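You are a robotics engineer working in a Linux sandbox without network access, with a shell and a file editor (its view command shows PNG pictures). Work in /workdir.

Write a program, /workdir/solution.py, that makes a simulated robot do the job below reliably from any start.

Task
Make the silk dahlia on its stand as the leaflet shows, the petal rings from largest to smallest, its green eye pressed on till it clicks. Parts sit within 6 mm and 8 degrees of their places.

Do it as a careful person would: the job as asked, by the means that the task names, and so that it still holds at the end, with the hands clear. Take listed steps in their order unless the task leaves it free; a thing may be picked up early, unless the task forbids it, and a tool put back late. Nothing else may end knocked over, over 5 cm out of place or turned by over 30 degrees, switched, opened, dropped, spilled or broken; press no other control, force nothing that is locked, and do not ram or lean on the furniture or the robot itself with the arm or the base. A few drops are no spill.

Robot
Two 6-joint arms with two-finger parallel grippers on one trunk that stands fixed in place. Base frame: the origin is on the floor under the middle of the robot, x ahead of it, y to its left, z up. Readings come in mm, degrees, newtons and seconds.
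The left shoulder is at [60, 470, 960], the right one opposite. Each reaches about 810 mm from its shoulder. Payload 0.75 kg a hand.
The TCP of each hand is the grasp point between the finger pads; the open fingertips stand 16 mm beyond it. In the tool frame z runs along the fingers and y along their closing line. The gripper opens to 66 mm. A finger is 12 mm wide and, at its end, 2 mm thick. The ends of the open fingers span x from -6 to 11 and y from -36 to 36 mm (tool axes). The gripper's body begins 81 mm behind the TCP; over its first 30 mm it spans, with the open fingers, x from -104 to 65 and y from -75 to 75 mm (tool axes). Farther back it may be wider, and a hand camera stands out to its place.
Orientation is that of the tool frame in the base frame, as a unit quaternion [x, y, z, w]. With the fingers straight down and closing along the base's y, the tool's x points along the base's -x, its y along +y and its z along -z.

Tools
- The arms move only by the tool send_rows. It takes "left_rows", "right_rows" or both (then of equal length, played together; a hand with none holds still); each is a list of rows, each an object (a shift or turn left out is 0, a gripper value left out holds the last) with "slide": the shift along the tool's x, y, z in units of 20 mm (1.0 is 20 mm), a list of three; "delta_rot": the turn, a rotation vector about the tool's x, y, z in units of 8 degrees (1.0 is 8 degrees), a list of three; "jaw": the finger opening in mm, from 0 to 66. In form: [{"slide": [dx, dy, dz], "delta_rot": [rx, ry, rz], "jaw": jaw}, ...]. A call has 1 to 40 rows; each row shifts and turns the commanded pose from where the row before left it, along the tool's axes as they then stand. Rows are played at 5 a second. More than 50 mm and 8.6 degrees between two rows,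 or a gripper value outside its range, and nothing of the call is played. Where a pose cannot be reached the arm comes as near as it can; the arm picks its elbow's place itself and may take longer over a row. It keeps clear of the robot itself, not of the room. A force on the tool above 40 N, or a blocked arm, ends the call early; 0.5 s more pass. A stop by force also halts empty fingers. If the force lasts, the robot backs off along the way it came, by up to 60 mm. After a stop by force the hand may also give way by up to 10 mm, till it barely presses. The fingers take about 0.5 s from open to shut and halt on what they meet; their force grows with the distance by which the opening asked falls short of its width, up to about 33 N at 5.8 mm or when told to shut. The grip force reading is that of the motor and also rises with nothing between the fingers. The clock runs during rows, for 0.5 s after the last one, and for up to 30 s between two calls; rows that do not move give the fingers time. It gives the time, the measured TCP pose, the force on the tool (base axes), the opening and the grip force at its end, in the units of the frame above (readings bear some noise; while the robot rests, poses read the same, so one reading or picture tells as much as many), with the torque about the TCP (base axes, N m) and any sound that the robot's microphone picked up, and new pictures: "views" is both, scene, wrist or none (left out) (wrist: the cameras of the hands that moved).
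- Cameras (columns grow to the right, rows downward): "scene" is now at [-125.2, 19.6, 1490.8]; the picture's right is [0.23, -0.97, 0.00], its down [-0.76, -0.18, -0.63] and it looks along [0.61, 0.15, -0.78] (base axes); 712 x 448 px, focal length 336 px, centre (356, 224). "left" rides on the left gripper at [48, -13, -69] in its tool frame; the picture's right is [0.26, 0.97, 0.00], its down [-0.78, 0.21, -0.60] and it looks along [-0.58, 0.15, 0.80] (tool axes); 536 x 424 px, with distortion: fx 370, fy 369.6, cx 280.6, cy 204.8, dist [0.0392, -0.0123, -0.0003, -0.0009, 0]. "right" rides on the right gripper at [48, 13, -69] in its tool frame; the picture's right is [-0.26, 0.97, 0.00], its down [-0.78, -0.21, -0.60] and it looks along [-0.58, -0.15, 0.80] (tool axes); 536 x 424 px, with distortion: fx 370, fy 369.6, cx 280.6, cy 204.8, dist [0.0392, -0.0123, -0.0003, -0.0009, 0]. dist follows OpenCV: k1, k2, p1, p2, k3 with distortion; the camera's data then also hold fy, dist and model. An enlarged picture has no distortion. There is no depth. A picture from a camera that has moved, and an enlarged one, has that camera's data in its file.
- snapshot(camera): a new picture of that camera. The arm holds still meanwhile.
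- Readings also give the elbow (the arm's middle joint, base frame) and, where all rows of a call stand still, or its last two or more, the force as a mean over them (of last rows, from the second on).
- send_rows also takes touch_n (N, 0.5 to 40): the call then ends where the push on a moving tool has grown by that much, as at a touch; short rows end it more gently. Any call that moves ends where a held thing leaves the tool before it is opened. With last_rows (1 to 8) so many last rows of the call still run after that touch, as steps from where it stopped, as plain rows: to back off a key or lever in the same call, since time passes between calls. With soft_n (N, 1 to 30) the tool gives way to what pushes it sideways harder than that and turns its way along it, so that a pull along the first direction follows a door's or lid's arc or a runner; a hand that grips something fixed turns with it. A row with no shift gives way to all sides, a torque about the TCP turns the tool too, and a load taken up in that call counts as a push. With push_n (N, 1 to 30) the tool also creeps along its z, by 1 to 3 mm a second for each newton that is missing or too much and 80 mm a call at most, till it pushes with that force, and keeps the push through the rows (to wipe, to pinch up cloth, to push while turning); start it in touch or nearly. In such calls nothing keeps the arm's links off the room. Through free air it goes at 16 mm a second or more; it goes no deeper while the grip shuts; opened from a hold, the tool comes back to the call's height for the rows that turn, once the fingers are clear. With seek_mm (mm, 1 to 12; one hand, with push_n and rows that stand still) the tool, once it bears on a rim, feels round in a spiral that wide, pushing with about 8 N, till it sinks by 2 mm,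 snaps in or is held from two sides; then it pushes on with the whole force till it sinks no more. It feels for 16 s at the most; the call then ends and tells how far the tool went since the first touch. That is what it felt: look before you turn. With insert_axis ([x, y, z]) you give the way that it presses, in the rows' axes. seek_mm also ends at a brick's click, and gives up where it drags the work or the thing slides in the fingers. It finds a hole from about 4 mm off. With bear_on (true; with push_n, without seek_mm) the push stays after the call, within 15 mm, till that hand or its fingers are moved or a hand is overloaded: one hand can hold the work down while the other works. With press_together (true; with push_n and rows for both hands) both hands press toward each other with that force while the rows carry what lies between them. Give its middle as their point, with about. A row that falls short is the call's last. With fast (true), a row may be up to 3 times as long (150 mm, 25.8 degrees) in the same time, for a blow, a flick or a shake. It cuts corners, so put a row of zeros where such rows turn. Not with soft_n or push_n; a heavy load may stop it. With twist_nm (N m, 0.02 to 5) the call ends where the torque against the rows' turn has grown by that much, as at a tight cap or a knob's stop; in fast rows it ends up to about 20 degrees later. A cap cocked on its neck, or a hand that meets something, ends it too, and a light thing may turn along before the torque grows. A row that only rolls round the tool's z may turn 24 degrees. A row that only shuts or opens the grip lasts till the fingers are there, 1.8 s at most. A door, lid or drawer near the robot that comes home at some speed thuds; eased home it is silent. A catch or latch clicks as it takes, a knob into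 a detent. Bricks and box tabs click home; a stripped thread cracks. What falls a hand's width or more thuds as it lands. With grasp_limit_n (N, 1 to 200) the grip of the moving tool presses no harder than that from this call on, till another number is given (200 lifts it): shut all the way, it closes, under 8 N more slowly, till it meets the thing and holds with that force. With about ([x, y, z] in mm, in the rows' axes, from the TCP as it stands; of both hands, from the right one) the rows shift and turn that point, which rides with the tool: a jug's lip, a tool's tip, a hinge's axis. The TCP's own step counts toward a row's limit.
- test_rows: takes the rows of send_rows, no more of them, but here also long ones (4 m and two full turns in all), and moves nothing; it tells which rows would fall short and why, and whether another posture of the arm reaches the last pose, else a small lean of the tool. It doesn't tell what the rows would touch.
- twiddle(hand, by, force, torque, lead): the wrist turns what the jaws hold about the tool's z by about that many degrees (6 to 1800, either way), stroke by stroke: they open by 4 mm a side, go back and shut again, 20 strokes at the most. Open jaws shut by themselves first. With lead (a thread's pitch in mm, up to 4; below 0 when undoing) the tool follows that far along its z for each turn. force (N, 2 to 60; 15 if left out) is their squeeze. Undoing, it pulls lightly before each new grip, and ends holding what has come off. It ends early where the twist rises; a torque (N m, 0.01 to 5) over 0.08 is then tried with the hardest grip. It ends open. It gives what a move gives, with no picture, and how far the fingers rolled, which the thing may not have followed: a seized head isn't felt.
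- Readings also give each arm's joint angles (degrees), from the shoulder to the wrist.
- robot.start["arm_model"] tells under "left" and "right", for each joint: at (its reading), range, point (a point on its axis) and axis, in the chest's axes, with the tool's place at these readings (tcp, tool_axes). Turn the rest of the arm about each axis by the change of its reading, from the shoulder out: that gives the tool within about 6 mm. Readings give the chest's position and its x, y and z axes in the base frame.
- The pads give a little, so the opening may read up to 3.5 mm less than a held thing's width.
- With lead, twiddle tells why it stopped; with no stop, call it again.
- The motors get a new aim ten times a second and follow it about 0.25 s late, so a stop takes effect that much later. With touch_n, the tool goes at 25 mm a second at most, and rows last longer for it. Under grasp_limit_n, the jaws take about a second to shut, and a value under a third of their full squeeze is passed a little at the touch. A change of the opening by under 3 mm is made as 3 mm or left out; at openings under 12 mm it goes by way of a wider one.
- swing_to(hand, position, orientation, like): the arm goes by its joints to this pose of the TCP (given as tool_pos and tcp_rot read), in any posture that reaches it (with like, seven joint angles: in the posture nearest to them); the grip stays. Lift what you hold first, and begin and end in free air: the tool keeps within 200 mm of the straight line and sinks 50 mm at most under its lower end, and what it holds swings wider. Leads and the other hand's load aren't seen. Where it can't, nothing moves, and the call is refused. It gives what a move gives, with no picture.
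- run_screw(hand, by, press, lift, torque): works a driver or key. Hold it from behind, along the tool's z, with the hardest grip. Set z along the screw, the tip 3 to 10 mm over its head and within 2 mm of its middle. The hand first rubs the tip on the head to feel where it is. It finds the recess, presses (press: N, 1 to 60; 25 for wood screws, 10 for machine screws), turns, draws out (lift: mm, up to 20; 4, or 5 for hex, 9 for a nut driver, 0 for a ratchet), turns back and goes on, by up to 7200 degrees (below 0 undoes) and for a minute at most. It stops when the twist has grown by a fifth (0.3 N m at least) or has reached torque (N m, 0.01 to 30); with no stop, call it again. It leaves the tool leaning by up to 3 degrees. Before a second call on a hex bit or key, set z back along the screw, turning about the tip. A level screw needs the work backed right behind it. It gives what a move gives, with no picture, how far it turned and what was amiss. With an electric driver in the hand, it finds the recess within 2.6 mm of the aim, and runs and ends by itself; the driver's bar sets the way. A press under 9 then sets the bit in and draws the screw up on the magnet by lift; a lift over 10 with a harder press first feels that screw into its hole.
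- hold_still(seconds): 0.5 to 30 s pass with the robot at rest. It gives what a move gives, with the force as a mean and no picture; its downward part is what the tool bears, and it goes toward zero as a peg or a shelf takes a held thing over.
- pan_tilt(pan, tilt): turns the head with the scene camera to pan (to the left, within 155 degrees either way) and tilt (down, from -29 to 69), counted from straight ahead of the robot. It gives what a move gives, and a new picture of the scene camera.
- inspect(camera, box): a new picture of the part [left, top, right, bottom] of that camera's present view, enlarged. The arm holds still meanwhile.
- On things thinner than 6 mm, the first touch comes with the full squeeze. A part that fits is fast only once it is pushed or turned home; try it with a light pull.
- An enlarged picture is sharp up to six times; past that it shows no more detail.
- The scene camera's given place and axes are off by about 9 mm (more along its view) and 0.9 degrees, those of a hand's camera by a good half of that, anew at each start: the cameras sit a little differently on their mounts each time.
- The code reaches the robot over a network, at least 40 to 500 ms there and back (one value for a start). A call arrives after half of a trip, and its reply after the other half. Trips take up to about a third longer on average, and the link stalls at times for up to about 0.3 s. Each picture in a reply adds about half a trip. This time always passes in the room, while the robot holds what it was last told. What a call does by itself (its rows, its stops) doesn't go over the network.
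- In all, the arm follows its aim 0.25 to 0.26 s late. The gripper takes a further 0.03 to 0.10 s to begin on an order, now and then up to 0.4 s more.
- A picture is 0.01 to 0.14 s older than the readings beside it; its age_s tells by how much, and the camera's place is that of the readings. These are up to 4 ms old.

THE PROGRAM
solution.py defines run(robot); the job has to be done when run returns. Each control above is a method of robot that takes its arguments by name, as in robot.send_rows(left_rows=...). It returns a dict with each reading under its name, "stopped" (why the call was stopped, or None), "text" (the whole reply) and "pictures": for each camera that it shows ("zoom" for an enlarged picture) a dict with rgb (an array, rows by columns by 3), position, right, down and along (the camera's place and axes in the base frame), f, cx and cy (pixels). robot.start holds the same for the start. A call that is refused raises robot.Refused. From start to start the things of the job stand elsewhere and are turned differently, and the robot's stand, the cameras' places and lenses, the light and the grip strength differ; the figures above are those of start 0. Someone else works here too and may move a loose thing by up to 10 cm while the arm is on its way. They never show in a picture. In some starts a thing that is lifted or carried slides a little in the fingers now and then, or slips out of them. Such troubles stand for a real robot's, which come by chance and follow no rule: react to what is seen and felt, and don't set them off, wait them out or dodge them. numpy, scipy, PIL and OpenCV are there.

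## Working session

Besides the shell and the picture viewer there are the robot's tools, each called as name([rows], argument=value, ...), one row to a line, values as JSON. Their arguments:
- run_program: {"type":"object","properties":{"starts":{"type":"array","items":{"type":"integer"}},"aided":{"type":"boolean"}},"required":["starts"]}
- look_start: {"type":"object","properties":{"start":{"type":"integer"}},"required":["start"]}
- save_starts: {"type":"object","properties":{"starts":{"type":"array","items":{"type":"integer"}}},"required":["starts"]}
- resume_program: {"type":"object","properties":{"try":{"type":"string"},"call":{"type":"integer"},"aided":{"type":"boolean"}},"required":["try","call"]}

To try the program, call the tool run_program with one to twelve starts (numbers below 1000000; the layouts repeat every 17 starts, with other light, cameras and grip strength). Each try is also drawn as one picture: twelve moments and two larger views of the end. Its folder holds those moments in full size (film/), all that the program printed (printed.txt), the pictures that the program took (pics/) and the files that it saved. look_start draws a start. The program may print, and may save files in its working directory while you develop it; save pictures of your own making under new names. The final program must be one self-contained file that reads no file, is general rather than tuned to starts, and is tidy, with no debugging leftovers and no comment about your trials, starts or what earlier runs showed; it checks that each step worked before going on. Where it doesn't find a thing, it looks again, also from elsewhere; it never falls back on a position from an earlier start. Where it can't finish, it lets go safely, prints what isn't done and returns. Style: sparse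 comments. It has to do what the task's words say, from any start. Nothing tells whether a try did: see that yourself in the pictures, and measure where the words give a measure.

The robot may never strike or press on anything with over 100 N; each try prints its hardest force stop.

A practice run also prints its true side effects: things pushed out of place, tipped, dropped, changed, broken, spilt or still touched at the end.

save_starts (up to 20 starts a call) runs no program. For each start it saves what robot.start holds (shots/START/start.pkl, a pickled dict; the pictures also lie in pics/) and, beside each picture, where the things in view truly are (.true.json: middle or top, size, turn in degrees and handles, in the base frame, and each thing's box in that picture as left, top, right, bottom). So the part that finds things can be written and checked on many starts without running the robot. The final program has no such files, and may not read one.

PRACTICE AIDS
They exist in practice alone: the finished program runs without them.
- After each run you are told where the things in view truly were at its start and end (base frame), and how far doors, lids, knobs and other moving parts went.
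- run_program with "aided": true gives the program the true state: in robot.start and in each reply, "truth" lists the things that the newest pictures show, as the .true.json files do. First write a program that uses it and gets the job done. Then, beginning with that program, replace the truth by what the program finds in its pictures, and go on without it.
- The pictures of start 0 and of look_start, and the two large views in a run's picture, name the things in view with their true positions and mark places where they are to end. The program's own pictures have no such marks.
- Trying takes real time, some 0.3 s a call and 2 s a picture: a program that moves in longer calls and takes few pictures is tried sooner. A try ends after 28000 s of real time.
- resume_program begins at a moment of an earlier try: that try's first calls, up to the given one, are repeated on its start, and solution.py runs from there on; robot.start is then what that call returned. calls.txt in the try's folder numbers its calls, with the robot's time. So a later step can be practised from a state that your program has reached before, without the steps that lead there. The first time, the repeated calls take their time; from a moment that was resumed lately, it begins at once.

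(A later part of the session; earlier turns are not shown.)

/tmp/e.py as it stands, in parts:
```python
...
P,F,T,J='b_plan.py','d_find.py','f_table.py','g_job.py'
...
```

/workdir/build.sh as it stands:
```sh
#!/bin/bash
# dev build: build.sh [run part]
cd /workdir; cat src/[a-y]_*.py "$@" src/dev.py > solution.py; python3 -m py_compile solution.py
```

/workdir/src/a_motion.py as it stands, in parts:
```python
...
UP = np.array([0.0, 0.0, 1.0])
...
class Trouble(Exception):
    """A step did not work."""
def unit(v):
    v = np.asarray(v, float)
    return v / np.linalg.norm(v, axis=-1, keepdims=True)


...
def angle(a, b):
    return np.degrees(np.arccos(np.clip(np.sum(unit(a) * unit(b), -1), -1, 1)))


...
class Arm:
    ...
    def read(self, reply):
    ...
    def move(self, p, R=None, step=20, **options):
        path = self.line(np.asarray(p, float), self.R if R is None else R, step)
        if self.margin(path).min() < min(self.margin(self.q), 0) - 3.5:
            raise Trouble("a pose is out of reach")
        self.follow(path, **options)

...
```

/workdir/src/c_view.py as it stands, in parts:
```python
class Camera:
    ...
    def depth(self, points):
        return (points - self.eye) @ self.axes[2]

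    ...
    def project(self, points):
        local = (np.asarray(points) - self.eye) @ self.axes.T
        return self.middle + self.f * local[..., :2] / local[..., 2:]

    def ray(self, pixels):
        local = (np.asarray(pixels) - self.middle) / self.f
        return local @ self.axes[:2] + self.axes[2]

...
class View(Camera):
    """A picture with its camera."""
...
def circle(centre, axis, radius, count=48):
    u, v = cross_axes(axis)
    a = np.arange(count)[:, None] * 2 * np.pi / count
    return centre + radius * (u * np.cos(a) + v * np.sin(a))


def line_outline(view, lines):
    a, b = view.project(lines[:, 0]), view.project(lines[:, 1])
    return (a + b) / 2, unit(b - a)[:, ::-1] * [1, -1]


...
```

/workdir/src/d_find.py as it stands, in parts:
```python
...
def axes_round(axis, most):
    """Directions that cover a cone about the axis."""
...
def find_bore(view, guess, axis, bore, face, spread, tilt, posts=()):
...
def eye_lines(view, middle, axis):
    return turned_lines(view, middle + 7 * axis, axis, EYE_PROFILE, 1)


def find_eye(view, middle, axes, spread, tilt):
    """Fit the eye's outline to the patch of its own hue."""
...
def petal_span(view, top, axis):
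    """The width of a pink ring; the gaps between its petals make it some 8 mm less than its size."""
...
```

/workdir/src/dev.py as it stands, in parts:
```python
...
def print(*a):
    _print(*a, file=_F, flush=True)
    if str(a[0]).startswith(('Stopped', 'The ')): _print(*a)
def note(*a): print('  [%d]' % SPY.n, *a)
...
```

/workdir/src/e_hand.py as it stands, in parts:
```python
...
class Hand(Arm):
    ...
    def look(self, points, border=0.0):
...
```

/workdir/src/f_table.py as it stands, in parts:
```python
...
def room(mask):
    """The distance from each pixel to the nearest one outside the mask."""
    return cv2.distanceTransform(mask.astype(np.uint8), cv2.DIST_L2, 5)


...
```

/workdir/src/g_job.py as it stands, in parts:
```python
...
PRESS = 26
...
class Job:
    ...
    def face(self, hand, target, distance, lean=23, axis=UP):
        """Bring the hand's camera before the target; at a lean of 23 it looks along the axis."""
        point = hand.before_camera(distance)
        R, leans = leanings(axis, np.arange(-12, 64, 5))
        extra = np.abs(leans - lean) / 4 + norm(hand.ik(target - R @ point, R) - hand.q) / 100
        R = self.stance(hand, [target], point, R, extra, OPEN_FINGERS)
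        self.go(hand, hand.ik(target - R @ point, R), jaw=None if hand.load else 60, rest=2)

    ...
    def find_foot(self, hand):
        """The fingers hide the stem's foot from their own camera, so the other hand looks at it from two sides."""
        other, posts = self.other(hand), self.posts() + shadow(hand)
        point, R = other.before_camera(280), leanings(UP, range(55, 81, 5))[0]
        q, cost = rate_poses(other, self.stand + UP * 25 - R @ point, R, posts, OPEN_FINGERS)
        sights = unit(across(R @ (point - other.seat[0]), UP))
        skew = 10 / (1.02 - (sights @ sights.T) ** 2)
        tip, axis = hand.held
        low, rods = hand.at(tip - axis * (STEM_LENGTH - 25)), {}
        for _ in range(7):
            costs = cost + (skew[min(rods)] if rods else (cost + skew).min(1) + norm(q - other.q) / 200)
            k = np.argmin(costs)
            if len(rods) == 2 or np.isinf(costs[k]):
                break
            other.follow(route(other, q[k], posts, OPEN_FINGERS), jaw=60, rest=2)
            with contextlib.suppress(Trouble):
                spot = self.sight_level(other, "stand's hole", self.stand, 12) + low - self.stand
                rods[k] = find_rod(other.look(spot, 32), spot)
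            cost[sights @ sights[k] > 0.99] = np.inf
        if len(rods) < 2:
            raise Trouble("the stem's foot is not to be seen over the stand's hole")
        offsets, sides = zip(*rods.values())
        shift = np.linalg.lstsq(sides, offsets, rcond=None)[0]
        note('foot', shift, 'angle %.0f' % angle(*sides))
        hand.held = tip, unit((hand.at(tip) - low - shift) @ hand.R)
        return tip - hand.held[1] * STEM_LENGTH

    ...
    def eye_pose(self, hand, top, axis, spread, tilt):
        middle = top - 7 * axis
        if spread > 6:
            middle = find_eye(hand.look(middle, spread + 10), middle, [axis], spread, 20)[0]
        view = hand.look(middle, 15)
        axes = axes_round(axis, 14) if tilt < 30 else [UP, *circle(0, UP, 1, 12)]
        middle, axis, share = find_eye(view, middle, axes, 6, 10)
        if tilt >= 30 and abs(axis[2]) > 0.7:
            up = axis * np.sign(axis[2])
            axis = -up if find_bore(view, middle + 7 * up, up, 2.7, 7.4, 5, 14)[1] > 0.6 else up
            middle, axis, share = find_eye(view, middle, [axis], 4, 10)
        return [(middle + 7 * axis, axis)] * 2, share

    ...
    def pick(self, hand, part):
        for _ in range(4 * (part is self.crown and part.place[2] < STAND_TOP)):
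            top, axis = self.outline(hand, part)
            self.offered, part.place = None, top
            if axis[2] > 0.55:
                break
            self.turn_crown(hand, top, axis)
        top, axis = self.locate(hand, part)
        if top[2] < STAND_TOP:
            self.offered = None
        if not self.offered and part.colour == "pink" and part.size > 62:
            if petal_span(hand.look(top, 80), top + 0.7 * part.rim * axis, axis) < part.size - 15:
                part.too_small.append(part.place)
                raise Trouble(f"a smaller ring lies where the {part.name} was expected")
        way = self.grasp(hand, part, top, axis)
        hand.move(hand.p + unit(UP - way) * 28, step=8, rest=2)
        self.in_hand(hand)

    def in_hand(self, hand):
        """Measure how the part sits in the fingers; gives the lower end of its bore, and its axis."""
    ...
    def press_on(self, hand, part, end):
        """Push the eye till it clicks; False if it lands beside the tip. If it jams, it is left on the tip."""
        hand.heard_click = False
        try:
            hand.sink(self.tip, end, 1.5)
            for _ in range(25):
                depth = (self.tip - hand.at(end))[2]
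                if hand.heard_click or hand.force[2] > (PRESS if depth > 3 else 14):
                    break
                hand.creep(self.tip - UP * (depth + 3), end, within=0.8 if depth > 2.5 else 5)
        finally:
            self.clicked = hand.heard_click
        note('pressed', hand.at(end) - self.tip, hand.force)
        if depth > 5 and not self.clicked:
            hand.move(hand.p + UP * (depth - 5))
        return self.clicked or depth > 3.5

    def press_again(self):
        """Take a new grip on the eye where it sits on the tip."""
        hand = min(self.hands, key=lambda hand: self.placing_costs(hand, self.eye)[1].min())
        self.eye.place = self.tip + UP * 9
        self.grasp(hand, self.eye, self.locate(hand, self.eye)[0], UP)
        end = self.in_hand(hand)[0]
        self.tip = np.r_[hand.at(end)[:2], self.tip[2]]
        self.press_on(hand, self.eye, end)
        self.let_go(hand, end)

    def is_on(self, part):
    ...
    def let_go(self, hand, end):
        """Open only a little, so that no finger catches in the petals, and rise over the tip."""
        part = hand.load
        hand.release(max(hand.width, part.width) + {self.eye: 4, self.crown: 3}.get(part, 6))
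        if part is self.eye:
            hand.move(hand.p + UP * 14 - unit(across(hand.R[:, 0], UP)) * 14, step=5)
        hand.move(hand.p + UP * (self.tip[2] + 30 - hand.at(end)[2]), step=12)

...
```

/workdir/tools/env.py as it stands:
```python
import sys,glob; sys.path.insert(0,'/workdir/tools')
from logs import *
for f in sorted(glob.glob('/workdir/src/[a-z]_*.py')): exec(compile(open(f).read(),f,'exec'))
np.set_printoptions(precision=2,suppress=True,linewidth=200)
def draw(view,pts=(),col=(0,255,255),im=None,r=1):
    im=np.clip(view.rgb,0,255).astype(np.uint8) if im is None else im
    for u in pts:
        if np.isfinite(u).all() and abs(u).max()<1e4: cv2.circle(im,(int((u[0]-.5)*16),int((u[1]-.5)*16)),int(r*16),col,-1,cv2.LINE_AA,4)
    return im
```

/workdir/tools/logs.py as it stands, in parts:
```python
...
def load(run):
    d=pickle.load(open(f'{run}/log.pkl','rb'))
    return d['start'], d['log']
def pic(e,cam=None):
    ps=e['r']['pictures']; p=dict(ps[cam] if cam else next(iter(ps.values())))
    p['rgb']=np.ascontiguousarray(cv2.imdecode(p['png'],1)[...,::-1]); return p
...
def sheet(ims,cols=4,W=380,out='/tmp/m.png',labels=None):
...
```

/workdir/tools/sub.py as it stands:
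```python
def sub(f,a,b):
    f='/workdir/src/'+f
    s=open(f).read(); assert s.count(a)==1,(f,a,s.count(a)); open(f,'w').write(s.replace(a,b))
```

```bash
cd /workdir && cat tools/tr.py; python3 - <<'E'
import sys; sys.path.insert(0,'/workdir/tools')
from env import *
s,L=load('runs/068_start173')
for e in L[740:776]:
    r=e['r']; t=[t for t in r.get('truth',[]) if 'eye' in t['name']]
    print(e['n'],e['call'][:4],r['right_tool_pos'],r['right_contact_force'],r['right_gripper_width'],r.get('heard') or '',t and (t[0]['centre'],t[0].get('tilt')) if e['call']=='inspect' else '')
ims=[pic(L[n-1])['rgb'] for n in (742,792,795,813,819)]
s,L=load('runs/068_start174')
for n in (348,410):
    v=View(pic(L[n-1])); eye,axes,a,(poses,mark)=L[n-2]['bore'][-1]
    ims.append(pic(L[n-1])['rgb']); 
    for top,axis in poses: print(n,angle(axis,UP),petal_span(v,top+2*axis,axis))
sheet(ims,4,350)
E
```

```text
# tr.py RUN from to name [hand]: truth of a thing with the hand's readings
import sys; sys.path.insert(0,'/workdir/tools')
from logs import *
s,L=load(sys.argv[1]); a,b=int(sys.argv[2]),int(sys.argv[3]); name=sys.argv[4]; size=int(sys.argv[5]) if len(sys.argv)>5 else None
for e in L[a-1:b]:
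    r=e['r']; h='left' if 'left_rows' in e['args'] else 'right'
    T=[(t['centre'],t.get('tilt')) for t in r.get('truth',[]) if name in t['name'] and (size is None or t['size'][0]==size)]
    if e['call']=='send_rows': print(e['n'],h[0],r[h+'_tool_pos'],'w',r[h+'_gripper_width'],r[h+'_grasp_force'],r[h+'_contact_force'],r.get('heard') or '',*[str(t).replace('.0','') for t in T])
    else: print(e['n'],e['call'],*[str(t).replace('.0','') for t in T])
741 send [483.5, 3.6, 946.2] [-0.3, -1.0, 1.6] 14.7  Traceback (most recent call last):
  File "<stdin>", line 6, in <module>
KeyError: 'right_tool_pos'
```

View /tmp/m.png

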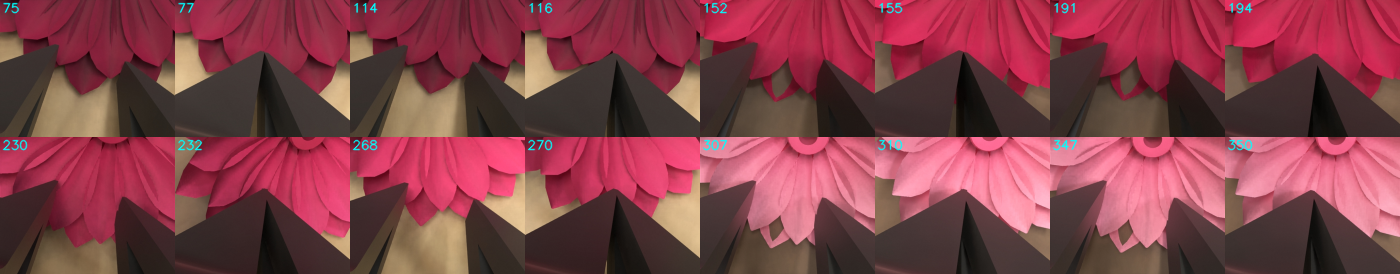

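```bash
cd /workdir && python3 tools/tr.py runs/068_start173 742 776 eye | cut -c1-130; python3 - <<'E'
import sys; sys.path.insert(0,'/workdir/tools')
from env import *
s,L=load('runs/068_start173')
ims=[pic(L[n-1])['rgb'] for n in (742,792,795,813,819)]
s,L=load('runs/068_start174')
for n in (348,410):
    v=View(pic(L[n-1])); eye,axes,a,(poses,mark)=L[n-2]['bore'][-1]
    # same hand pose: rebuild the corrected camera
    v0=View(pic(L[n-2])); v.eye,v.axes=eye,axes
    for top,axis in poses: print(n,angle(axis,UP),petal_span(v,top+2*axis,axis))
    top,axis=min(poses,key=lambda p:angle(p[1],UP))
    ims.append(draw(v,v.project(circle(top+2*axis,axis,62))))
sheet(ims,4,350)
E
```

```text
742 inspect ([488, 17, 935], 1)
743 r [484.8, 2.6, 945.9] w 14.7 33.1 [0.2, 0.4, 1.5]  ([490, 17, 935], 0)
744 r [484.4, 4.5, 945.6] w 14.7 33.2 [0.0, 0.4, 1.3]  ([489, 19, 935], 1)
745 r [484.5, 3.2, 943.4] w 14.7 33.4 [0.5, 0.7, 0.0]  ([489, 17, 932], 0)
746 r [484.0, 2.4, 941.4] w 14.7 32.8 [0.5, 0.2, 1.8]  ([489, 16, 930], 0)
747 r [484.2, 2.6, 941.2] w 14.7 33.2 [-0.8, -2.9, 6.2]  ([489, 17, 930], 0)
748 r [484.0, 2.7, 941.2] w 14.7 32.8 [-1.5, -2.3, 5.4]  ([489, 17, 930], 0)
749 r [484.4, 3.4, 941.2] w 14.7 32.9 [0.6, -0.2, 4.8]  ([489, 18, 930], 0)
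750 r [485.3, 4.1, 941.3] w 14.7 33.0 [0.6, 1.6, 7.1]  ([490, 19, 930], 1)
751 r [485.7, 4.6, 941.1] w 14.6 32.9 [0.7, 0.1, 9.7]  ([490, 19, 930], 1)
752 r [486.1, 5.3, 940.8] w 14.6 32.9 [0.1, 1.6, 10.6]  ([491, 20, 930], 2)
753 r [486.8, 6.2, 940.6] w 14.6 33.0 [2.5, 3.1, 12.1]  ([491, 21, 930], 2)
754 r [486.9, 6.8, 940.5] w 14.6 33.3 [2.0, 2.9, 13.9]  ([491, 22, 930], 3)
755 r [484.9, 3.4, 935.7] w 14.4 32.9 [0.8, 1.1, 11.8]  ([490, 19, 926], 49)
756 r [484.8, 3.3, 935.4] w 14.4 33.3 [0.4, 1.8, 13.5]  ([490, 19, 926], 51)
757 r [485.1, 3.6, 934.7] w 14.4 33.1 [2.2, 3.0, 15.0]  ([490, 20, 926], 54)
758 r [485.1, 2.8, 933.9] w 14.4 33.1 [0.5, 0.2, 15.0]  ([490, 19, 925], 57)
759 r [485.4, 2.6, 933.6] w 14.4 32.8 [0.1, 0.0, 16.2]  ([491, 18, 925], 59)
760 r [485.6, 2.7, 933.5] w 14.4 33.5 [-1.5, -1.8, 16.4]  ([491, 19, 925], 60)
761 r [485.3, 3.1, 933.2] w 14.4 33.3 [-1.5, 1.1, 19.4]  ([491, 19, 924], 61)
762 r [484.8, 3.3, 932.9] w 14.4 32.6 [-1.3, -1.0, 21.0]  ([490, 19, 924], 62)
763 r [485.2, 3.1, 932.6] w 14.4 32.9 [-0.4, 0.3, 19.3]  ([491, 19, 924], 63)
764 r [485.8, 2.9, 932.3] w 14.6 33.0 [-0.8, -0.2, 21.9]  ([491, 19, 924], 64)
765 r [484.7, 3.3, 931.5] w 14.6 32.9 [-1.5, -1.0, 22.9]  ([490, 19, 924], 66)
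766 r [484.7, 3.5, 931.4] w 14.6 32.6 [-0.1, 0.1, 24.1]  ([490, 19, 923], 67)
767 r [485.0, 3.1, 931.2] w 14.6 32.6 [-0.1, 0.6, 24.8]  ([490, 19, 923], 67)
768 r [485.1, 3.3, 930.6] w 14.4 32.7 [0.4, 1.0, 25.8]  ([491, 19, 923], 68)
769 r [483.1, 2.4, 928.7] w 14.6 33.0 [-0.6, -0.6, 25.1]  ([489, 18, 923], 71)
770 r [484.1, 3.2, 928.4] w 14.6 33.1 [-2.0, -1.5, 26.3]  ([489, 19, 923], 71)
771 r [482.6, 2.3, 933.6] w 14.6 33.1 [1.2, 0.1, -3.5]  ([489, 17, 928], 69)
772 r [483.6, 2.3, 938.4] w 19.5 0.1 [3.1, 3.1, -1.0]  ([508, 33, 924], 134)
773 r [472.2, -6.7, 954.7] w 19.5 0.0 [4.6, 5.4, -1.4]  ([508, 33, 924], 134)
774 r [471.6, -7.8, 971.2] w 19.5 0.1 [0.5, 0.9, -3.0]  ([508, 33, 924], 134)
775 l [250.7, 468.0, 1092.4] w 60.2 0.1 [-1.0, -0.3, 0.9]  ([508, 33, 924], 134)
776 l [250.7, 468.0, 1092.4] w 60.2 0.1 [-0.1, 0.5, 0.1]  ([508, 33, 924], 134)
348 2.2618619946097054 112.0
348 71.34883313404211 104.5
410 4.4158755267596295 112.0
410 73.57320590884808 105.6
```

View /tmp/m.png

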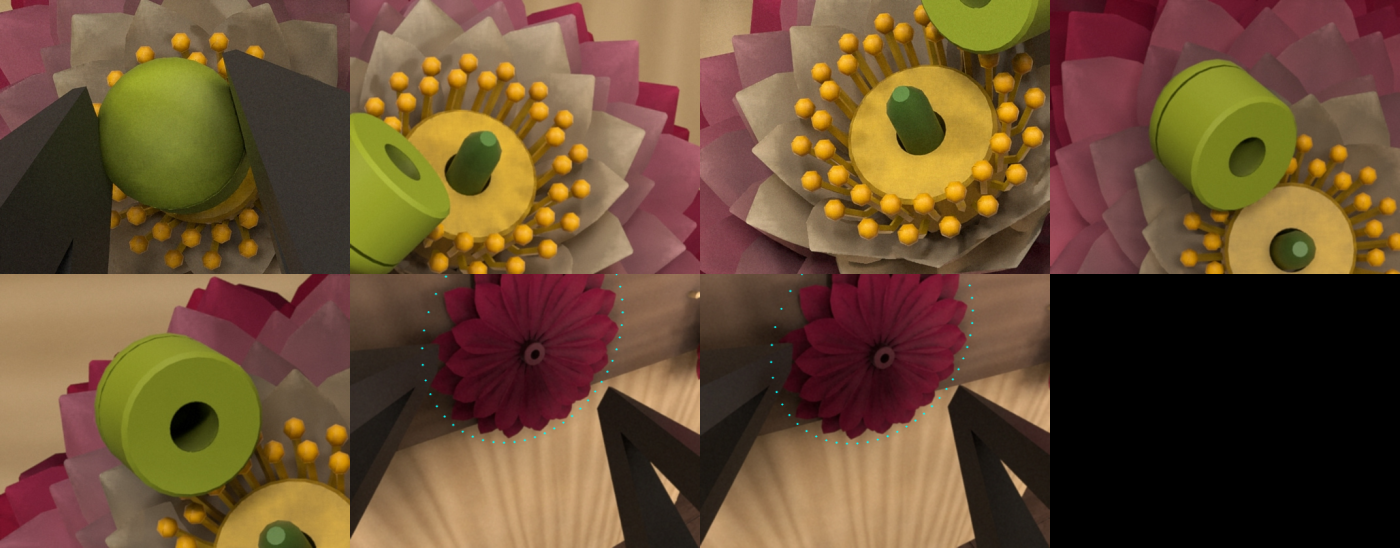

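```bash
cd /workdir && cat > /tmp/eye.py <<'E'
import sys,re,os; sys.path.insert(0,'/workdir/tools')
from logs import *
rows=[]
for d in sorted(glob.glob('runs/04[4-9]*')+glob.glob('runs/05[01]*')+glob.glob('runs/06*')):
    if not os.path.exists(d+'/log.pkl'): continue
    txt=open(d+'/notes.txt').read(); ms=list(re.finditer(r"\[(\d+)\] pressed \[(.*?)\]",txt))
    if not ms: continue
    s,L=load(d)
    for m in ms:
        n=int(m.group(1)); dep=-float(m.group(2).split()[2]); h='left' if 'left_rows' in L[n-1]['args'] else 'right'
        k=n
        while L[k-1]['call']=='send_rows': k-=1
        seq=L[k:n]; z0=seq[-1]['r'][h+'_tool_pos'][2]
        D=np.array([dep-(e['r'][h+'_tool_pos'][2]-z0) for e in seq]); F=np.array([e['r'][h+'_contact_force'][2] for e in seq])
        click=any('snap' in str(e['r'].get('heard')) for e in seq)
        tilt=max([t.get('tilt',0) for e in seq for t in e['r'].get('truth',[]) if 'eye' in t['name']],default=-1)
        at=[D[np.argmax(F>f)] if (F>f).any() else np.nan for f in (5,7,9,11,13)]
        rows.append((click,np.nanmin(at+[99]),d[5:],np.round(at,1),round(dep,1),F.max(),tilt))
print(len(rows))
for r in sorted(rows,key=lambda r:r[:2])[:34]: print(*r[:1],*r[2:])
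E
python3 /tmp/eye.py
```

```text
80
False 068_start173 [0.5 0.4 0.6 1.1 1.2] 13.3 26.3 71
False 062_start142 [1.5 1.5 1.6 1.4 1.4] 1.5 15.4 1
False 046_start97 [1.9 2.3 2.  2.1 2.2] 2.4 15.3 4
False 044_start78 [2.4 3.5 4.9 5.2 5.6] 7.1 26.3 4
False 045_start78 [2.9 3.2 nan nan nan] 3.1 8.1 1
False 044_start86 [2.9 3.3 5.1 6.6 6.8] 8.3 26.2 22
False 045_start86 [3.9 4.8 4.8 nan nan] 4.8 9.9 2
False 045_start71 [3.9 4.9 nan nan nan] 4.9 7.9 1
True 049_start103 [1.1 2.4 2.4 4.4 nan] 8.2 12.1 5
True 050_start117 [2.  5.8 5.9 7.  7.4] 11.2 15.3 2
True 045_start78 [2.8 2.8 3.4 4.2 5.2] 9.4 15.4 8
True 068_start182 [2.8 4.7 4.7 4.7 nan] 9.5 12.5 3
True 061_start135 [3.  4.4 4.4 6.1 6.5] 10.7 15.1 3
True 068_start177 [3.2 3.9 3.9 6.  6. ] 10.2 14.4 4
True 049_start109 [3.4 5.4 5.4 5.9 nan] 10.5 13.0 1
True 065_start164 [3.4 4.  4.6 6.1 nan] 10.2 11.3 2
True 065_start168 [3.5 5.  5.3 6.1 nan] 10.0 12.6 1
True 044_start51 [3.5 4.6 5.8 6.5 nan] 11.0 11.3 1
True 062_start146 [3.7 4.3 6.4 6.4 6.5] 10.7 15.4 1
True 051_start122 [3.7 6.  6.3 6.9 nan] 10.3 12.6 2
True 065_start169 [3.7 3.7 4.7 5.8 nan] 10.0 12.6 1
True 046_start93 [3.7 5.3 5.9 5.9 nan] 10.3 12.7 2
True 044_start62 [3.8 4.1 6.1 6.5 nan] 11.0 12.3 4
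True 061_start133 [3.8 5.6 5.9 7.3 nan] 11.1 12.8 1
True 064_start155 [3.8 5.4 7.  7.  7.5] 11.3 13.5 1
True 065_start170 [3.9 4.9 6.1 6.4 6.9] 11.0 13.6 4
True 060_start126 [4.  4.8 5.6 6.2 nan] 10.9 11.5 1
True 064_start158 [4.  5.  5.6 7.  nan] 10.7 12.6 1
True 046_start98 [4.  5.1 5.8 5.8 6.2] 10.1 13.4 1
True 060_start130 [4.1 5.  5.4 7.  nan] 11.2 12.8 3
True 049_start102 [4.1 6.  6.  6.3 6.9] 11.0 14.8 2
True 049_start106 [4.1 6.1 6.1 6.3 6.9] 10.9 14.8 1
True 050_start113 [4.1 4.3 5.9 6.6 6.8] 10.9 14.1 2
True 046_start94 [4.2 4.5 5.1 6.1 6.6] 10.8 13.4 4
```

```bash
cd /workdir && cat > /tmp/eye2.py <<'E'
import sys,re,os,time; sys.path.insert(0,'/workdir/tools')
from env import *
s,L=load('runs/068_start173'); txt=open('runs/068_start173/notes.txt').read()
ns=[int(n) for n in re.findall(r"\[(\d+)\]    view",txt) if 800<int(n)<880]
true=np.array([508,33,924.]); ims=[];lab=[]
for n in ns:
    v=View(pic(L[n-1])); out=[]
    t=[t for t in L[n-1]['r']['truth'] if 'eye' in t['name']]
    if not t: continue
    b=np.array(t[0]['box'] if 'box' in t[0] else t[0]['boxes']); 
    mid=v.eye+v.ray((b[:2]+b[2:])/2)*v.depth(true)
    for axes in ([UP,*circle(0,UP,1,12)],[UP,*unit(np.vstack([circle(UP*z,UP,1,c) for z,c in ((0,12),(1,8),(-1,8))]))]):
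        t0=time.time(); m,a,sh=find_eye(v,mid+[2,2,0],axes,6,10); out.append('%3.0f %.2f (%.1fs)'%(angle(a,UP),sh,time.time()-t0))
    print(n,out)
    ims.append(draw(v,line_outline(v,eye_lines(v,m,a))[0],r=3)); lab.append(n)
sheet(ims,7,200,labels=lab)
E
python3 /tmp/eye2.py
```

```text
Traceback (most recent call last):
  File "/tmp/eye2.py", line 10, in <module>
    b=np.array(t[0]['box'] if 'box' in t[0] else t[0]['boxes']);
                                                 ~~~~^^^^^^^^^
KeyError: 'boxes'
```

View /tmp/m.png

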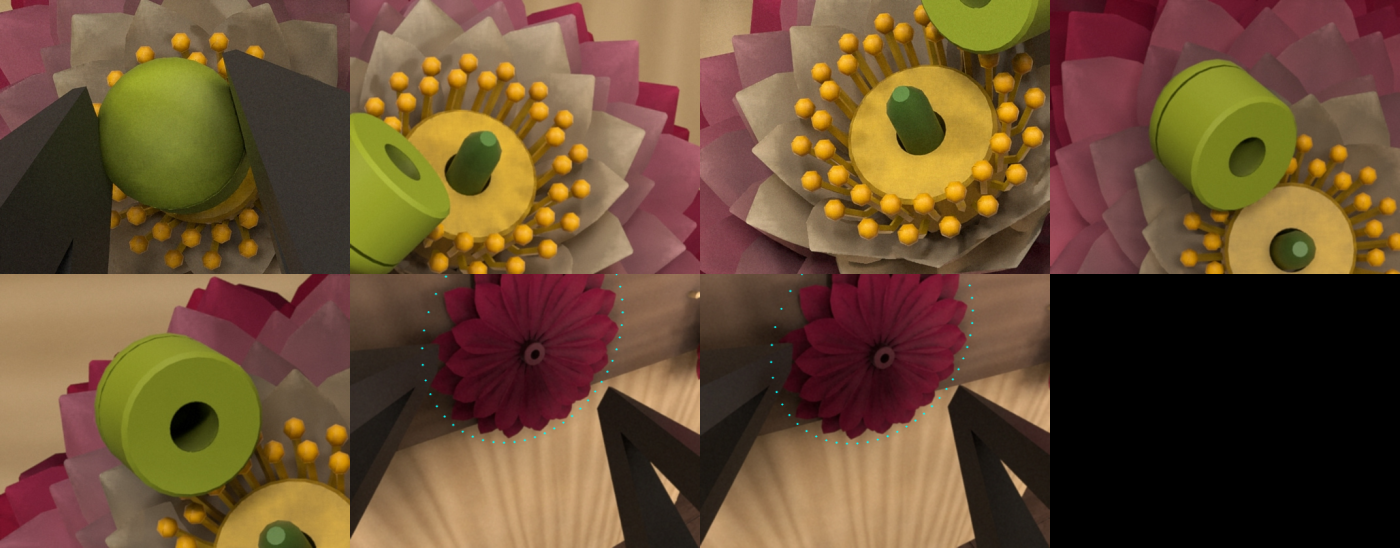

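```bash
cd /workdir && python3 - <<'E'
s=open('/tmp/eye2.py').read()
s=s.replace("""    b=np.array(t[0]['box'] if 'box' in t[0] else t[0]['boxes']); 
    mid=v.eye+v.ray((b[:2]+b[2:])/2)*v.depth(true)
""","""    hue,sat,_=cv2.split(cv2.cvtColor(v.rgb/255,cv2.COLOR_RGB2HSV)); dt=room((abs(hue-74)<12)&(sat>.4))
    mid=v.eye+v.ray(np.array(np.unravel_index(dt.argmax(),dt.shape)[::-1],float))*v.depth(true)
""")
open('/tmp/eye2.py','w').write(s)
E
python3 /tmp/eye2.py
```

```text
813 ['  7 0.49 (0.4s)', '135 0.91 (0.8s)']
816 ['  0 0.00 (0.1s)', '  0 0.00 (0.3s)']
819 ['  0 0.00 (0.1s)', '  0 0.00 (0.2s)']
822 ['116 0.67 (0.5s)', '137 0.76 (1.2s)']
825 [' 86 0.47 (0.5s)', '136 0.86 (1.3s)']
828 [' 85 0.66 (0.5s)', '136 0.95 (1.1s)']
831 ['  0 0.00 (0.1s)', ' 31 0.64 (0.3s)']
837 ['  0 0.00 (0.1s)', '  0 0.00 (0.2s)']
840 ['108 0.23 (0.2s)', '137 0.96 (0.5s)']
843 [' 25 0.54 (0.3s)', '135 0.97 (0.6s)']
846 [' 83 0.33 (0.3s)', '137 0.96 (0.6s)']
849 ['114 0.39 (0.2s)', '135 0.93 (0.4s)']
852 ['  0 0.00 (0.1s)', ' 28 0.49 (0.3s)']
857 [' 80 0.57 (0.6s)', '136 0.96 (1.3s)']
860 ['118 0.79 (0.5s)', '118 0.79 (1.2s)']
863 [' 86 0.45 (0.6s)', '136 0.86 (1.4s)']
866 [' 85 0.66 (0.5s)', '136 0.95 (1.1s)']
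869 ['112 0.34 (0.2s)', '136 1.00 (0.4s)']
872 ['  0 0.00 (0.1s)', '  0 0.00 (0.2s)']
875 ['  0 0.00 (0.1s)', '136 0.99 (0.2s)']
```

```bash
cd /workdir && python3 - <<'E'
import sys; sys.path.insert(0,'tools')
from sub import sub
sub('g_job.py','''        axes = axes_round(axis, 14) if tilt < 30 else [UP, *circle(0, UP, 1, 12)]
        middle, axis, share = find_eye(view, middle, axes, 6, 10)
        if tilt >= 30 and abs(axis[2]) > 0.7:
            up = axis * np.sign(axis[2])
            axis = -up if find_bore(view, middle + 7 * up, up, 2.7, 7.4, 5, 14)[1] > 0.6 else up
''','''        all_round = [UP, *unit(np.vstack([circle(UP * z, UP, 1, 8 if z else 12) for z in (0, 1, -1)]))]
        middle, axis, share = find_eye(view, middle, axes_round(axis, 14) if tilt < 30 else all_round, 6, 10)
        facing = axis @ unit(view.eye - middle)
        if tilt >= 30 and abs(facing) > 0.65:
            near = axis * np.sign(facing)
            axis = -near if find_bore(view, middle + 7 * near, near, 2.7, 7.4, 5, 14)[1] > 0.6 else near
''')
sub('g_job.py','''hand.force[2] > (PRESS if depth > 3 else 14):''','''hand.force[2] > (PRESS if depth > 3.5 else 8.5):''')
sub('g_job.py','''        if depth > 5 and not self.clicked:
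            hand.move(hand.p + UP * (depth - 5))
        return self.clicked or depth > 3.5
''','''        if depth > 5 and not self.clicked:
            hand.move(hand.p + UP * (depth - 5))
        return self.clicked or depth > 3.5 and angle(hand.R @ self.in_hand(hand)[1], UP) < 12
''')
sub('g_job.py','''        self.press_on(hand, self.eye, end)
        self.let_go(hand, end)
''','''        if not self.press_on(hand, self.eye, end):
            raise Trouble("the eye doesn't go on")
        self.let_go(hand, end)
''')
sub('g_job.py','''            if petal_span(hand.look(top, 80), top + 0.7 * part.rim * axis, axis) < part.size - 15:
''','''            with contextlib.suppress(Trouble):
                self.face(hand, top, 220, axis=axis)
            span = petal_span(hand.look(top, 80), top + 0.7 * part.rim * axis, axis)
            note('span', part.size, span)
            if span < part.size - 15:
''')
E
./build.sh
```

```text
(no output)
```

run_program(starts=[178,179,180,181,183,184,190,191], aided=true)

```text
start 178: the program ran to its end; ended at 1215 s after 742 calls; force stops 0; side effects: none; picture: runs/069_start178/film.png
truly, at the start (base frame, mm): flower stand middle [469.0, -54.0, 760.0], turned -163.0 degrees; dahlia stem middle [552.0, -358.0, 837.0], turned -90.0 degrees; dahlia leaf collar middle [513.0, -240.0, 757.0], turned -90.0 degrees; dahlia leaf collar middle [613.0, -176.0, 757.0], turned 93.0 degrees; dahlia calyx middle [441.0, -162.0, 754.0], turned 95.0 degrees; petal ring middle [590.0, 420.0, 754.0], turned -49.0 degrees; petal ring middle [424.0, 172.0, 756.0], turned 95.0 degrees; petal ring middle [330.0, 310.0, 760.0], turned 22.0 degrees; petal ring middle [594.0, 184.0, 761.0], turned 129.0 degrees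; petal ring middle [355.0, -181.0, 762.0], turned 101.0 degrees; petal ring middle [459.0, -412.0, 754.0], turned 140.0 degrees; stamen crown middle [621.0, -350.0, 752.0], turned 120.0 degrees; flower eye middle [369.0, -290.0, 755.0], turned 102.0 degrees; dahlia parts board middle [474.0, 300.0, 747.0], turned -89.0 degrees; dahlia trimmings board middle [465.0, -280.0, 757.0], turned -90.0 degrees
truly, at the end (base frame, mm): flower stand middle [378.0, -27.0, 760.0], turned -162.0 degrees; dahlia leaf collar middle [376.0, -27.0, 829.0], turned 120.0 degrees; petal ring middle [375.0, -27.0, 856.0], turned -96.0 degrees; petal ring middle [376.0, -27.0, 869.0], turned 70.0 degrees; petal ring middle [375.0, -27.0, 881.0], turned 106.0 degrees; petal ring middle [375.0, -27.0, 891.0], turned 73.0 degrees; petal ring middle [375.0, -27.0, 900.0], turned -109.0 degrees; petal ring middle [374.0, -27.0, 907.0], turned -143.0 degrees; stamen crown middle [374.0, -27.0, 911.0], turned 102.0 degrees; flower eye middle [374.0, -27.0, 922.0], turned -142.0 degrees; dahlia parts board middle [474.0, 300.0, 747.0], turned -89.0 degrees; dahlia trimmings board middle [465.0, -280.0, 757.0], turned -90.0 degrees

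start 179: the program ran to its end; ended at 1250 s after 786 calls; force stops 0; side effects: none; picture: runs/069_start179/film.png
truly, at the start (base frame, mm): flower stand middle [457.0, -10.0, 760.0], turned 129.0 degrees; dahlia stem middle [558.0, -321.0, 837.0], turned -91.0 degrees; dahlia leaf collar middle [521.0, -202.0, 757.0], turned -91.0 degrees; dahlia leaf collar middle [588.0, -203.0, 757.0], turned -91.0 degrees; dahlia calyx middle [453.0, -161.0, 754.0], turned -91.0 degrees; petal ring middle [547.0, 394.0, 754.0], turned -87.0 degrees; petal ring middle [397.0, 243.0, 758.0], turned -65.0 degrees; petal ring middle [367.0, 434.0, 760.0], turned -52.0 degrees; petal ring middle [580.0, 260.0, 761.0], turned 171.0 degrees; petal ring middle [336.0, -147.0, 762.0], turned 101.0 degrees; petal ring middle [608.0, -351.0, 760.0], turned -51.0 degrees; stamen crown middle [394.0, -346.0, 755.0], turned -153.0 degrees; flower eye middle [361.0, -231.0, 755.0], turned 22.0 degrees; dahlia trimmings board middle [472.0, -241.0, 757.0], turned -91.0 degrees; dahlia parts board middle [468.0, 334.0, 747.0], turned -87.0 degrees
truly, at the end (base frame, mm): flower stand middle [457.0, -10.0, 760.0], turned 129.0 degrees; dahlia leaf collar middle [456.0, -11.0, 811.0], turned -89.0 degrees; dahlia calyx middle [455.0, -12.0, 844.0], turned -117.0 degrees; petal ring middle [456.0, -11.0, 856.0], turned -17.0 degrees; petal ring middle [456.0, -11.0, 869.0], turned 143.0 degrees; petal ring middle [455.0, -12.0, 881.0], turned 98.0 degrees; petal ring middle [455.0, -12.0, 891.0], turned 105.0 degrees; petal ring middle [454.0, -12.0, 900.0], turned 145.0 degrees; petal ring middle [455.0, -13.0, 907.0], turned -26.0 degrees; stamen crown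 middle [455.0, -12.0, 911.0], turned -15.0 degrees; flower eye middle [455.0, -13.0, 921.0], turned 146.0 degrees; dahlia parts board middle [468.0, 334.0, 747.0], turned -87.0 degrees

start 180: the program ran to its end; ended at 1296 s after 818 calls; force stops 0; side effects: none; picture: runs/069_start180/film.png
truly, at the start (base frame, mm): flower stand middle [467.0, 85.0, 760.0], turned 151.0 degrees; dahlia stem middle [555.0, -283.0, 837.0], turned -96.0 degrees; dahlia leaf collar middle [529.0, -161.0, 757.0], turned -96.0 degrees; dahlia leaf collar middle [595.0, -168.0, 757.0], turned -96.0 degrees; dahlia calyx middle [323.0, -116.0, 750.0], turned 93.0 degrees; petal ring middle [558.0, 495.0, 754.0], turned -89.0 degrees; petal ring middle [348.0, 314.0, 758.0], turned 106.0 degrees; petal ring middle [340.0, 507.0, 760.0], turned -24.0 degrees; petal ring middle [481.0, 334.0, 761.0], turned 122.0 degrees; petal ring middle [333.0, -201.0, 762.0], turned 72.0 degrees; petal ring middle [393.0, -319.0, 754.0], turned -158.0 degrees; stamen crown middle [459.0, -306.0, 755.0], turned 175.0 degrees; flower eye middle [589.0, -255.0, 755.0], turned 40.0 degrees; dahlia trimmings board middle [477.0, -196.0, 757.0], turned -96.0 degrees
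truly, at the end (base frame, mm): flower stand middle [467.0, 85.0, 760.0], turned 151.0 degrees; dahlia leaf collar middle [466.0, 85.0, 811.0], turned -22.0 degrees; dahlia leaf collar middle [466.0, 86.0, 829.0], turned -22.0 degrees; dahlia calyx middle [466.0, 87.0, 844.0], turned -26.0 degrees; petal ring middle [466.0, 87.0, 856.0], turned 55.0 degrees; petal ring middle [465.0, 87.0, 869.0], turned -162.0 degrees; petal ring middle [466.0, 87.0, 881.0], turned 29.0 degrees; petal ring middle [466.0, 88.0, 891.0], turned -162.0 degrees; petal ring middle [465.0, 88.0, 900.0], turned -108.0 degrees; petal ring middle [465.0, 88.0, 907.0], turned 14.0 degrees; stamen crown middle [465.0, 88.0, 911.0], turned -31.0 degrees; flower eye middle [465.0, 88.0, 921.0], turned -71.0 degrees; dahlia parts board middle [434.0, 401.0, 747.0], turned -87.0 degrees

start 181: the program ran to its end; ended at 1293 s after 791 calls; force stops 0; side effects: none; picture: runs/069_start181/film.png
truly, at the start (base frame, mm): flower stand middle [474.0, 112.0, 760.0], turned 25.0 degrees; dahlia stem middle [555.0, -268.0, 837.0], turned -87.0 degrees; dahlia leaf collar middle [510.0, -152.0, 757.0], turned -87.0 degrees; dahlia leaf collar middle [592.0, -116.0, 757.0], turned -81.0 degrees; dahlia calyx middle [449.0, -154.0, 754.0], turned -98.0 degrees; petal ring middle [602.0, 439.0, 754.0], turned 14.0 degrees; petal ring middle [391.0, 307.0, 758.0], turned 163.0 degrees; petal ring middle [443.0, 449.0, 760.0], turned 51.0 degrees; petal ring middle [538.0, 287.0, 761.0], turned 74.0 degrees; petal ring middle [316.0, -93.0, 762.0], turned 150.0 degrees; petal ring middle [364.0, -217.0, 760.0], turned 142.0 degrees; stamen crown middle [507.0, -266.0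, 755.0], turned -44.0 degrees; flower eye middle [592.0, -307.0, 755.0], turned -112.0 degrees; dahlia trimmings board middle [464.0, -195.0, 757.0], turned -87.0 degrees; dahlia parts board middle [464.0, 335.0, 747.0], turned -96.0 degrees
truly, at the end (base frame, mm): flower stand middle [474.0, 112.0, 760.0], turned 25.0 degrees; dahlia leaf collar middle [473.0, 112.0, 829.0], turned -29.0 degrees; dahlia leaf collar middle [473.0, 112.0, 811.0], turned -32.0 degrees; petal ring middle [473.0, 112.0, 856.0], turned 172.0 degrees; petal ring middle [472.0, 112.0, 869.0], turned 176.0 degrees; petal ring middle [472.0, 112.0, 881.0], turned 105.0 degrees; petal ring middle [472.0, 113.0, 891.0], turned 66.0 degrees; petal ring middle [472.0, 113.0, 900.0], turned 28.0 degrees; petal ring middle [472.0, 113.0, 907.0], turned -51.0 degrees; stamen crown middle [472.0, 113.0, 911.0], turned 67.0 degrees; flower eye middle [471.0, 113.0, 921.0], turned -132.0 degrees; dahlia parts board middle [464.0, 336.0, 747.0], turned -96.0 degrees

start 183: the program ran to its end; ended at 1187 s after 750 calls; force stops 0; side effects: none; picture: runs/069_start183/film.png
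truly, at the start (base frame, mm): flower stand middle [378.0, 20.0, 760.0], turned -20.0 degrees; dahlia stem middle [502.0, -308.0, 837.0], turned -90.0 degrees; dahlia leaf collar middle [463.0, -190.0, 757.0], turned -90.0 degrees; dahlia leaf collar middle [579.0, -160.0, 751.0], turned 91.0 degrees; dahlia calyx middle [255.0, -353.0, 749.0], turned -8.0 degrees; petal ring middle [530.0, 422.0, 754.0], turned 68.0 degrees; petal ring middle [381.0, 241.0, 758.0], turned -79.0 degrees; petal ring middle [364.0, 373.0, 760.0], turned 115.0 degrees; petal ring middle [516.0, 252.0, 761.0], turned -79.0 degrees; petal ring middle [295.0, -112.0, 762.0], turned 135.0 degrees; petal ring middle [296.0, -227.0, 760.0], turned 45.0 degrees; stamen crown middle [536.0, -264.0, 755.0], turned 96.0 degrees; flower eye middle [310.0, -297.0, 755.0], turned 57.0 degrees; dahlia trimmings board middle [415.0, -230.0, 757.0], turned -90.0 degrees; dahlia parts board middle [419.0, 311.0, 747.0], turned -79.0 degrees; dahlia leaflet middle [739.0, 70.0, 873.0], turned -85.0 degrees
truly, at the end (base frame, mm): flower stand middle [378.0, 20.0, 760.0], turned -20.0 degrees; dahlia leaf collar middle [377.0, 18.0, 811.0], turned -57.0 degrees; dahlia leaf collar middle [377.0, 18.0, 829.0], turned 126.0 degrees; petal ring middle [377.0, 18.0, 856.0], turned 43.0 degrees; petal ring middle [377.0, 17.0, 869.0], turned -4.0 degrees; petal ring middle [377.0, 17.0, 881.0], turned 174.0 degrees; petal ring middle [377.0, 16.0, 891.0], turned 61.0 degrees; petal ring middle [378.0, 16.0, 900.0], turned -30.0 degrees; petal ring middle [378.0, 16.0, 907.0], turned 166.0 degrees; stamen crown middle [377.0, 16.0, 911.0], turned 155.0 degrees; flower eye middle [377.0, 16.0, 921.0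], turned -173.0 degrees; dahlia parts board middle [418.0, 312.0, 747.0], turned -79.0 degrees

start 184: the program ran to its end; ended at 1623 s after 950 calls; force stops 0; side effects: none; picture: runs/069_start184/film.png
truly, at the start (base frame, mm): flower stand middle [392.0, 73.0, 760.0], turned 16.0 degrees; dahlia stem middle [552.0, -258.0, 837.0], turned -90.0 degrees; dahlia leaf collar middle [327.0, -309.0, 749.0], turned -4.0 degrees; dahlia leaf collar middle [593.0, -151.0, 757.0], turned 114.0 degrees; dahlia calyx middle [497.0, -93.0, 754.0], turned -120.0 degrees; petal ring middle [599.0, 510.0, 754.0], turned -91.0 degrees; petal ring middle [384.0, 259.0, 754.0], turned -108.0 degrees; petal ring middle [335.0, 464.0, 760.0], turned -133.0 degrees; petal ring middle [581.0, 309.0, 761.0], turned 169.0 degrees; petal ring middle [303.0, -124.0, 756.0], turned 54.0 degrees; petal ring middle [360.0, -225.0, 760.0], turned -90.0 degrees; stamen crown middle [459.0, -305.0, 752.0], turned -174.0 degrees; flower eye middle [600.0, -277.0, 755.0], turned 94.0 degrees; dahlia trimmings board middle [465.0, -180.0, 757.0], turned -90.0 degrees
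truly, at the end (base frame, mm): flower stand middle [392.0, 73.0, 760.0], turned 16.0 degrees; dahlia leaf collar middle [392.0, 72.0, 829.0], turned 144.0 degrees; dahlia leaf collar middle [391.0, 72.0, 811.0], turned 154.0 degrees; petal ring middle [391.0, 72.0, 856.0], turned 29.0 degrees; petal ring middle [391.0, 71.0, 869.0], turned -163.0 degrees; petal ring middle [390.0, 70.0, 881.0], turned -112.0 degrees; petal ring middle [390.0, 70.0, 891.0], turned 113.0 degrees; petal ring middle [310.0, -132.0, 761.0], turned 105.0 degrees; petal ring middle [360.0, -225.0, 760.0], turned -90.0 degrees; stamen crown middle [459.0, -305.0, 752.0], turned -174.0 degrees; dahlia parts board middle [474.0, 396.0, 747.0], turned -86.0 degrees
Stopped, as the 62 mm ring is not in the fingers. Not in place: 62 mm ring, 48 mm ring, stamen crown, eye.

start 190: the program ran to its end; ended at 1433 s after 865 calls; force stops 0; side effects: none; picture: runs/069_start190/film.png
truly, at the start (base frame, mm): flower stand middle [493.0, 19.0, 760.0], turned -158.0 degrees; dahlia stem middle [552.0, -358.0, 837.0], turned -90.0 degrees; dahlia leaf collar middle [331.0, -362.0, 757.0], turned -92.0 degrees; dahlia leaf collar middle [609.0, -172.0, 757.0], turned 76.0 degrees; dahlia calyx middle [495.0, -223.0, 754.0], turned -100.0 degrees; petal ring middle [528.0, 413.0, 753.0], turned 37.0 degrees; petal ring middle [399.0, 179.0, 758.0], turned 96.0 degrees; petal ring middle [328.0, 416.0, 759.0], turned 157.0 degrees; petal ring middle [550.0, 214.0, 761.0], turned -90.0 degrees; petal ring middle [317.0, -190.0, 762.0], turned -174.0 degrees; petal ring middle [626.0, -332.0, 754.0], turned -90.0 degrees; stamen crown middle [555.0, -305.0, 755.0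], turned 24.0 degrees; flower eye middle [477.0, -354.0, 755.0], turned -81.0 degrees; dahlia trimmings board middle [465.0, -280.0, 757.0], turned -90.0 degrees; dahlia parts board middle [465.0, 290.0, 747.0], turned -90.0 degrees
truly, at the end (base frame, mm): flower stand middle [493.0, 19.0, 760.0], turned -158.0 degrees; dahlia leaf collar middle [492.0, 18.0, 811.0], turned 107.0 degrees; dahlia leaf collar middle [492.0, 18.0, 829.0], turned 103.0 degrees; petal ring middle [491.0, 17.0, 856.0], turned -89.0 degrees; petal ring middle [491.0, 18.0, 869.0], turned -145.0 degrees; petal ring middle [491.0, 17.0, 881.0], turned 19.0 degrees; petal ring middle [491.0, 17.0, 891.0], turned -6.0 degrees; petal ring middle [491.0, 17.0, 900.0], turned -6.0 degrees; petal ring middle [490.0, 17.0, 907.0], turned -97.0 degrees; stamen crown middle [490.0, 16.0, 911.0], turned 67.0 degrees; flower eye middle [490.0, 16.0, 921.0], turned 44.0 degrees; dahlia parts board middle [464.0, 291.0, 747.0], turned -90.0 degrees; dahlia trimmings board middle [465.0, -280.0, 757.0], turned -90.0 degrees

start 191: the program ran to its end; ended at 1335 s after 741 calls; force stops 0; side effects: none; picture: runs/069_start191/film.png
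truly, at the start (base frame, mm): flower stand middle [424.0, 57.0, 760.0], turned -79.0 degrees; dahlia stem middle [552.0, -358.0, 837.0], turned -90.0 degrees; dahlia leaf collar middle [331.0, -198.0, 757.0], turned -51.0 degrees; dahlia leaf collar middle [630.0, -363.0, 750.0], turned 121.0 degrees; dahlia calyx middle [499.0, -215.0, 754.0], turned -71.0 degrees; petal ring middle [497.0, 380.0, 754.0], turned -93.0 degrees; petal ring middle [308.0, 212.0, 758.0], turned 86.0 degrees; petal ring middle [322.0, 419.0, 760.0], turned -175.0 degrees; petal ring middle [446.0, 227.0, 761.0], turned 35.0 degrees; petal ring middle [592.0, -167.0, 762.0], turned -107.0 degrees; petal ring middle [377.0, -298.0, 760.0], turned -77.0 degrees; stamen crown middle [534.0, -398.0, 755.0], turned -158.0 degrees; flower eye middle [480.0, -369.0, 755.0], turned 17.0 degrees; dahlia parts board middle [446.0, 306.0, 747.0], turned -93.0 degrees; dahlia trimmings board middle [465.0, -280.0, 757.0], turned -90.0 degrees
truly, at the end (base frame, mm): flower stand middle [424.0, 57.0, 760.0], turned -79.0 degrees; dahlia leaf collar middle [425.0, 56.0, 811.0], turned 152.0 degrees; dahlia leaf collar middle [425.0, 55.0, 829.0], turned 151.0 degrees; petal ring middle [426.0, 55.0, 856.0], turned -169.0 degrees; petal ring middle [426.0, 55.0, 869.0], turned -46.0 degrees; petal ring middle [426.0, 54.0, 881.0], turned 51.0 degrees; petal ring middle [426.0, 54.0, 891.0], turned -106.0 degrees; petal ring middle [426.0, 54.0, 900.0], turned -24.0 degrees; petal ring middle [427.0, 54.0, 907.0], turned 112.0 degrees; stamen crown middle [427.0, 54.0, 911.0], turned 177.0 degrees; flower eye middle [427.0, 54.0, 921.0], turned 164.0 degrees; dahlia parts board middle [446.0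, 306.0, 747.0], turned -93.0 degrees; dahlia trimmings board middle [466.0, -279.0, 757.0], turned -90.0 degrees
```

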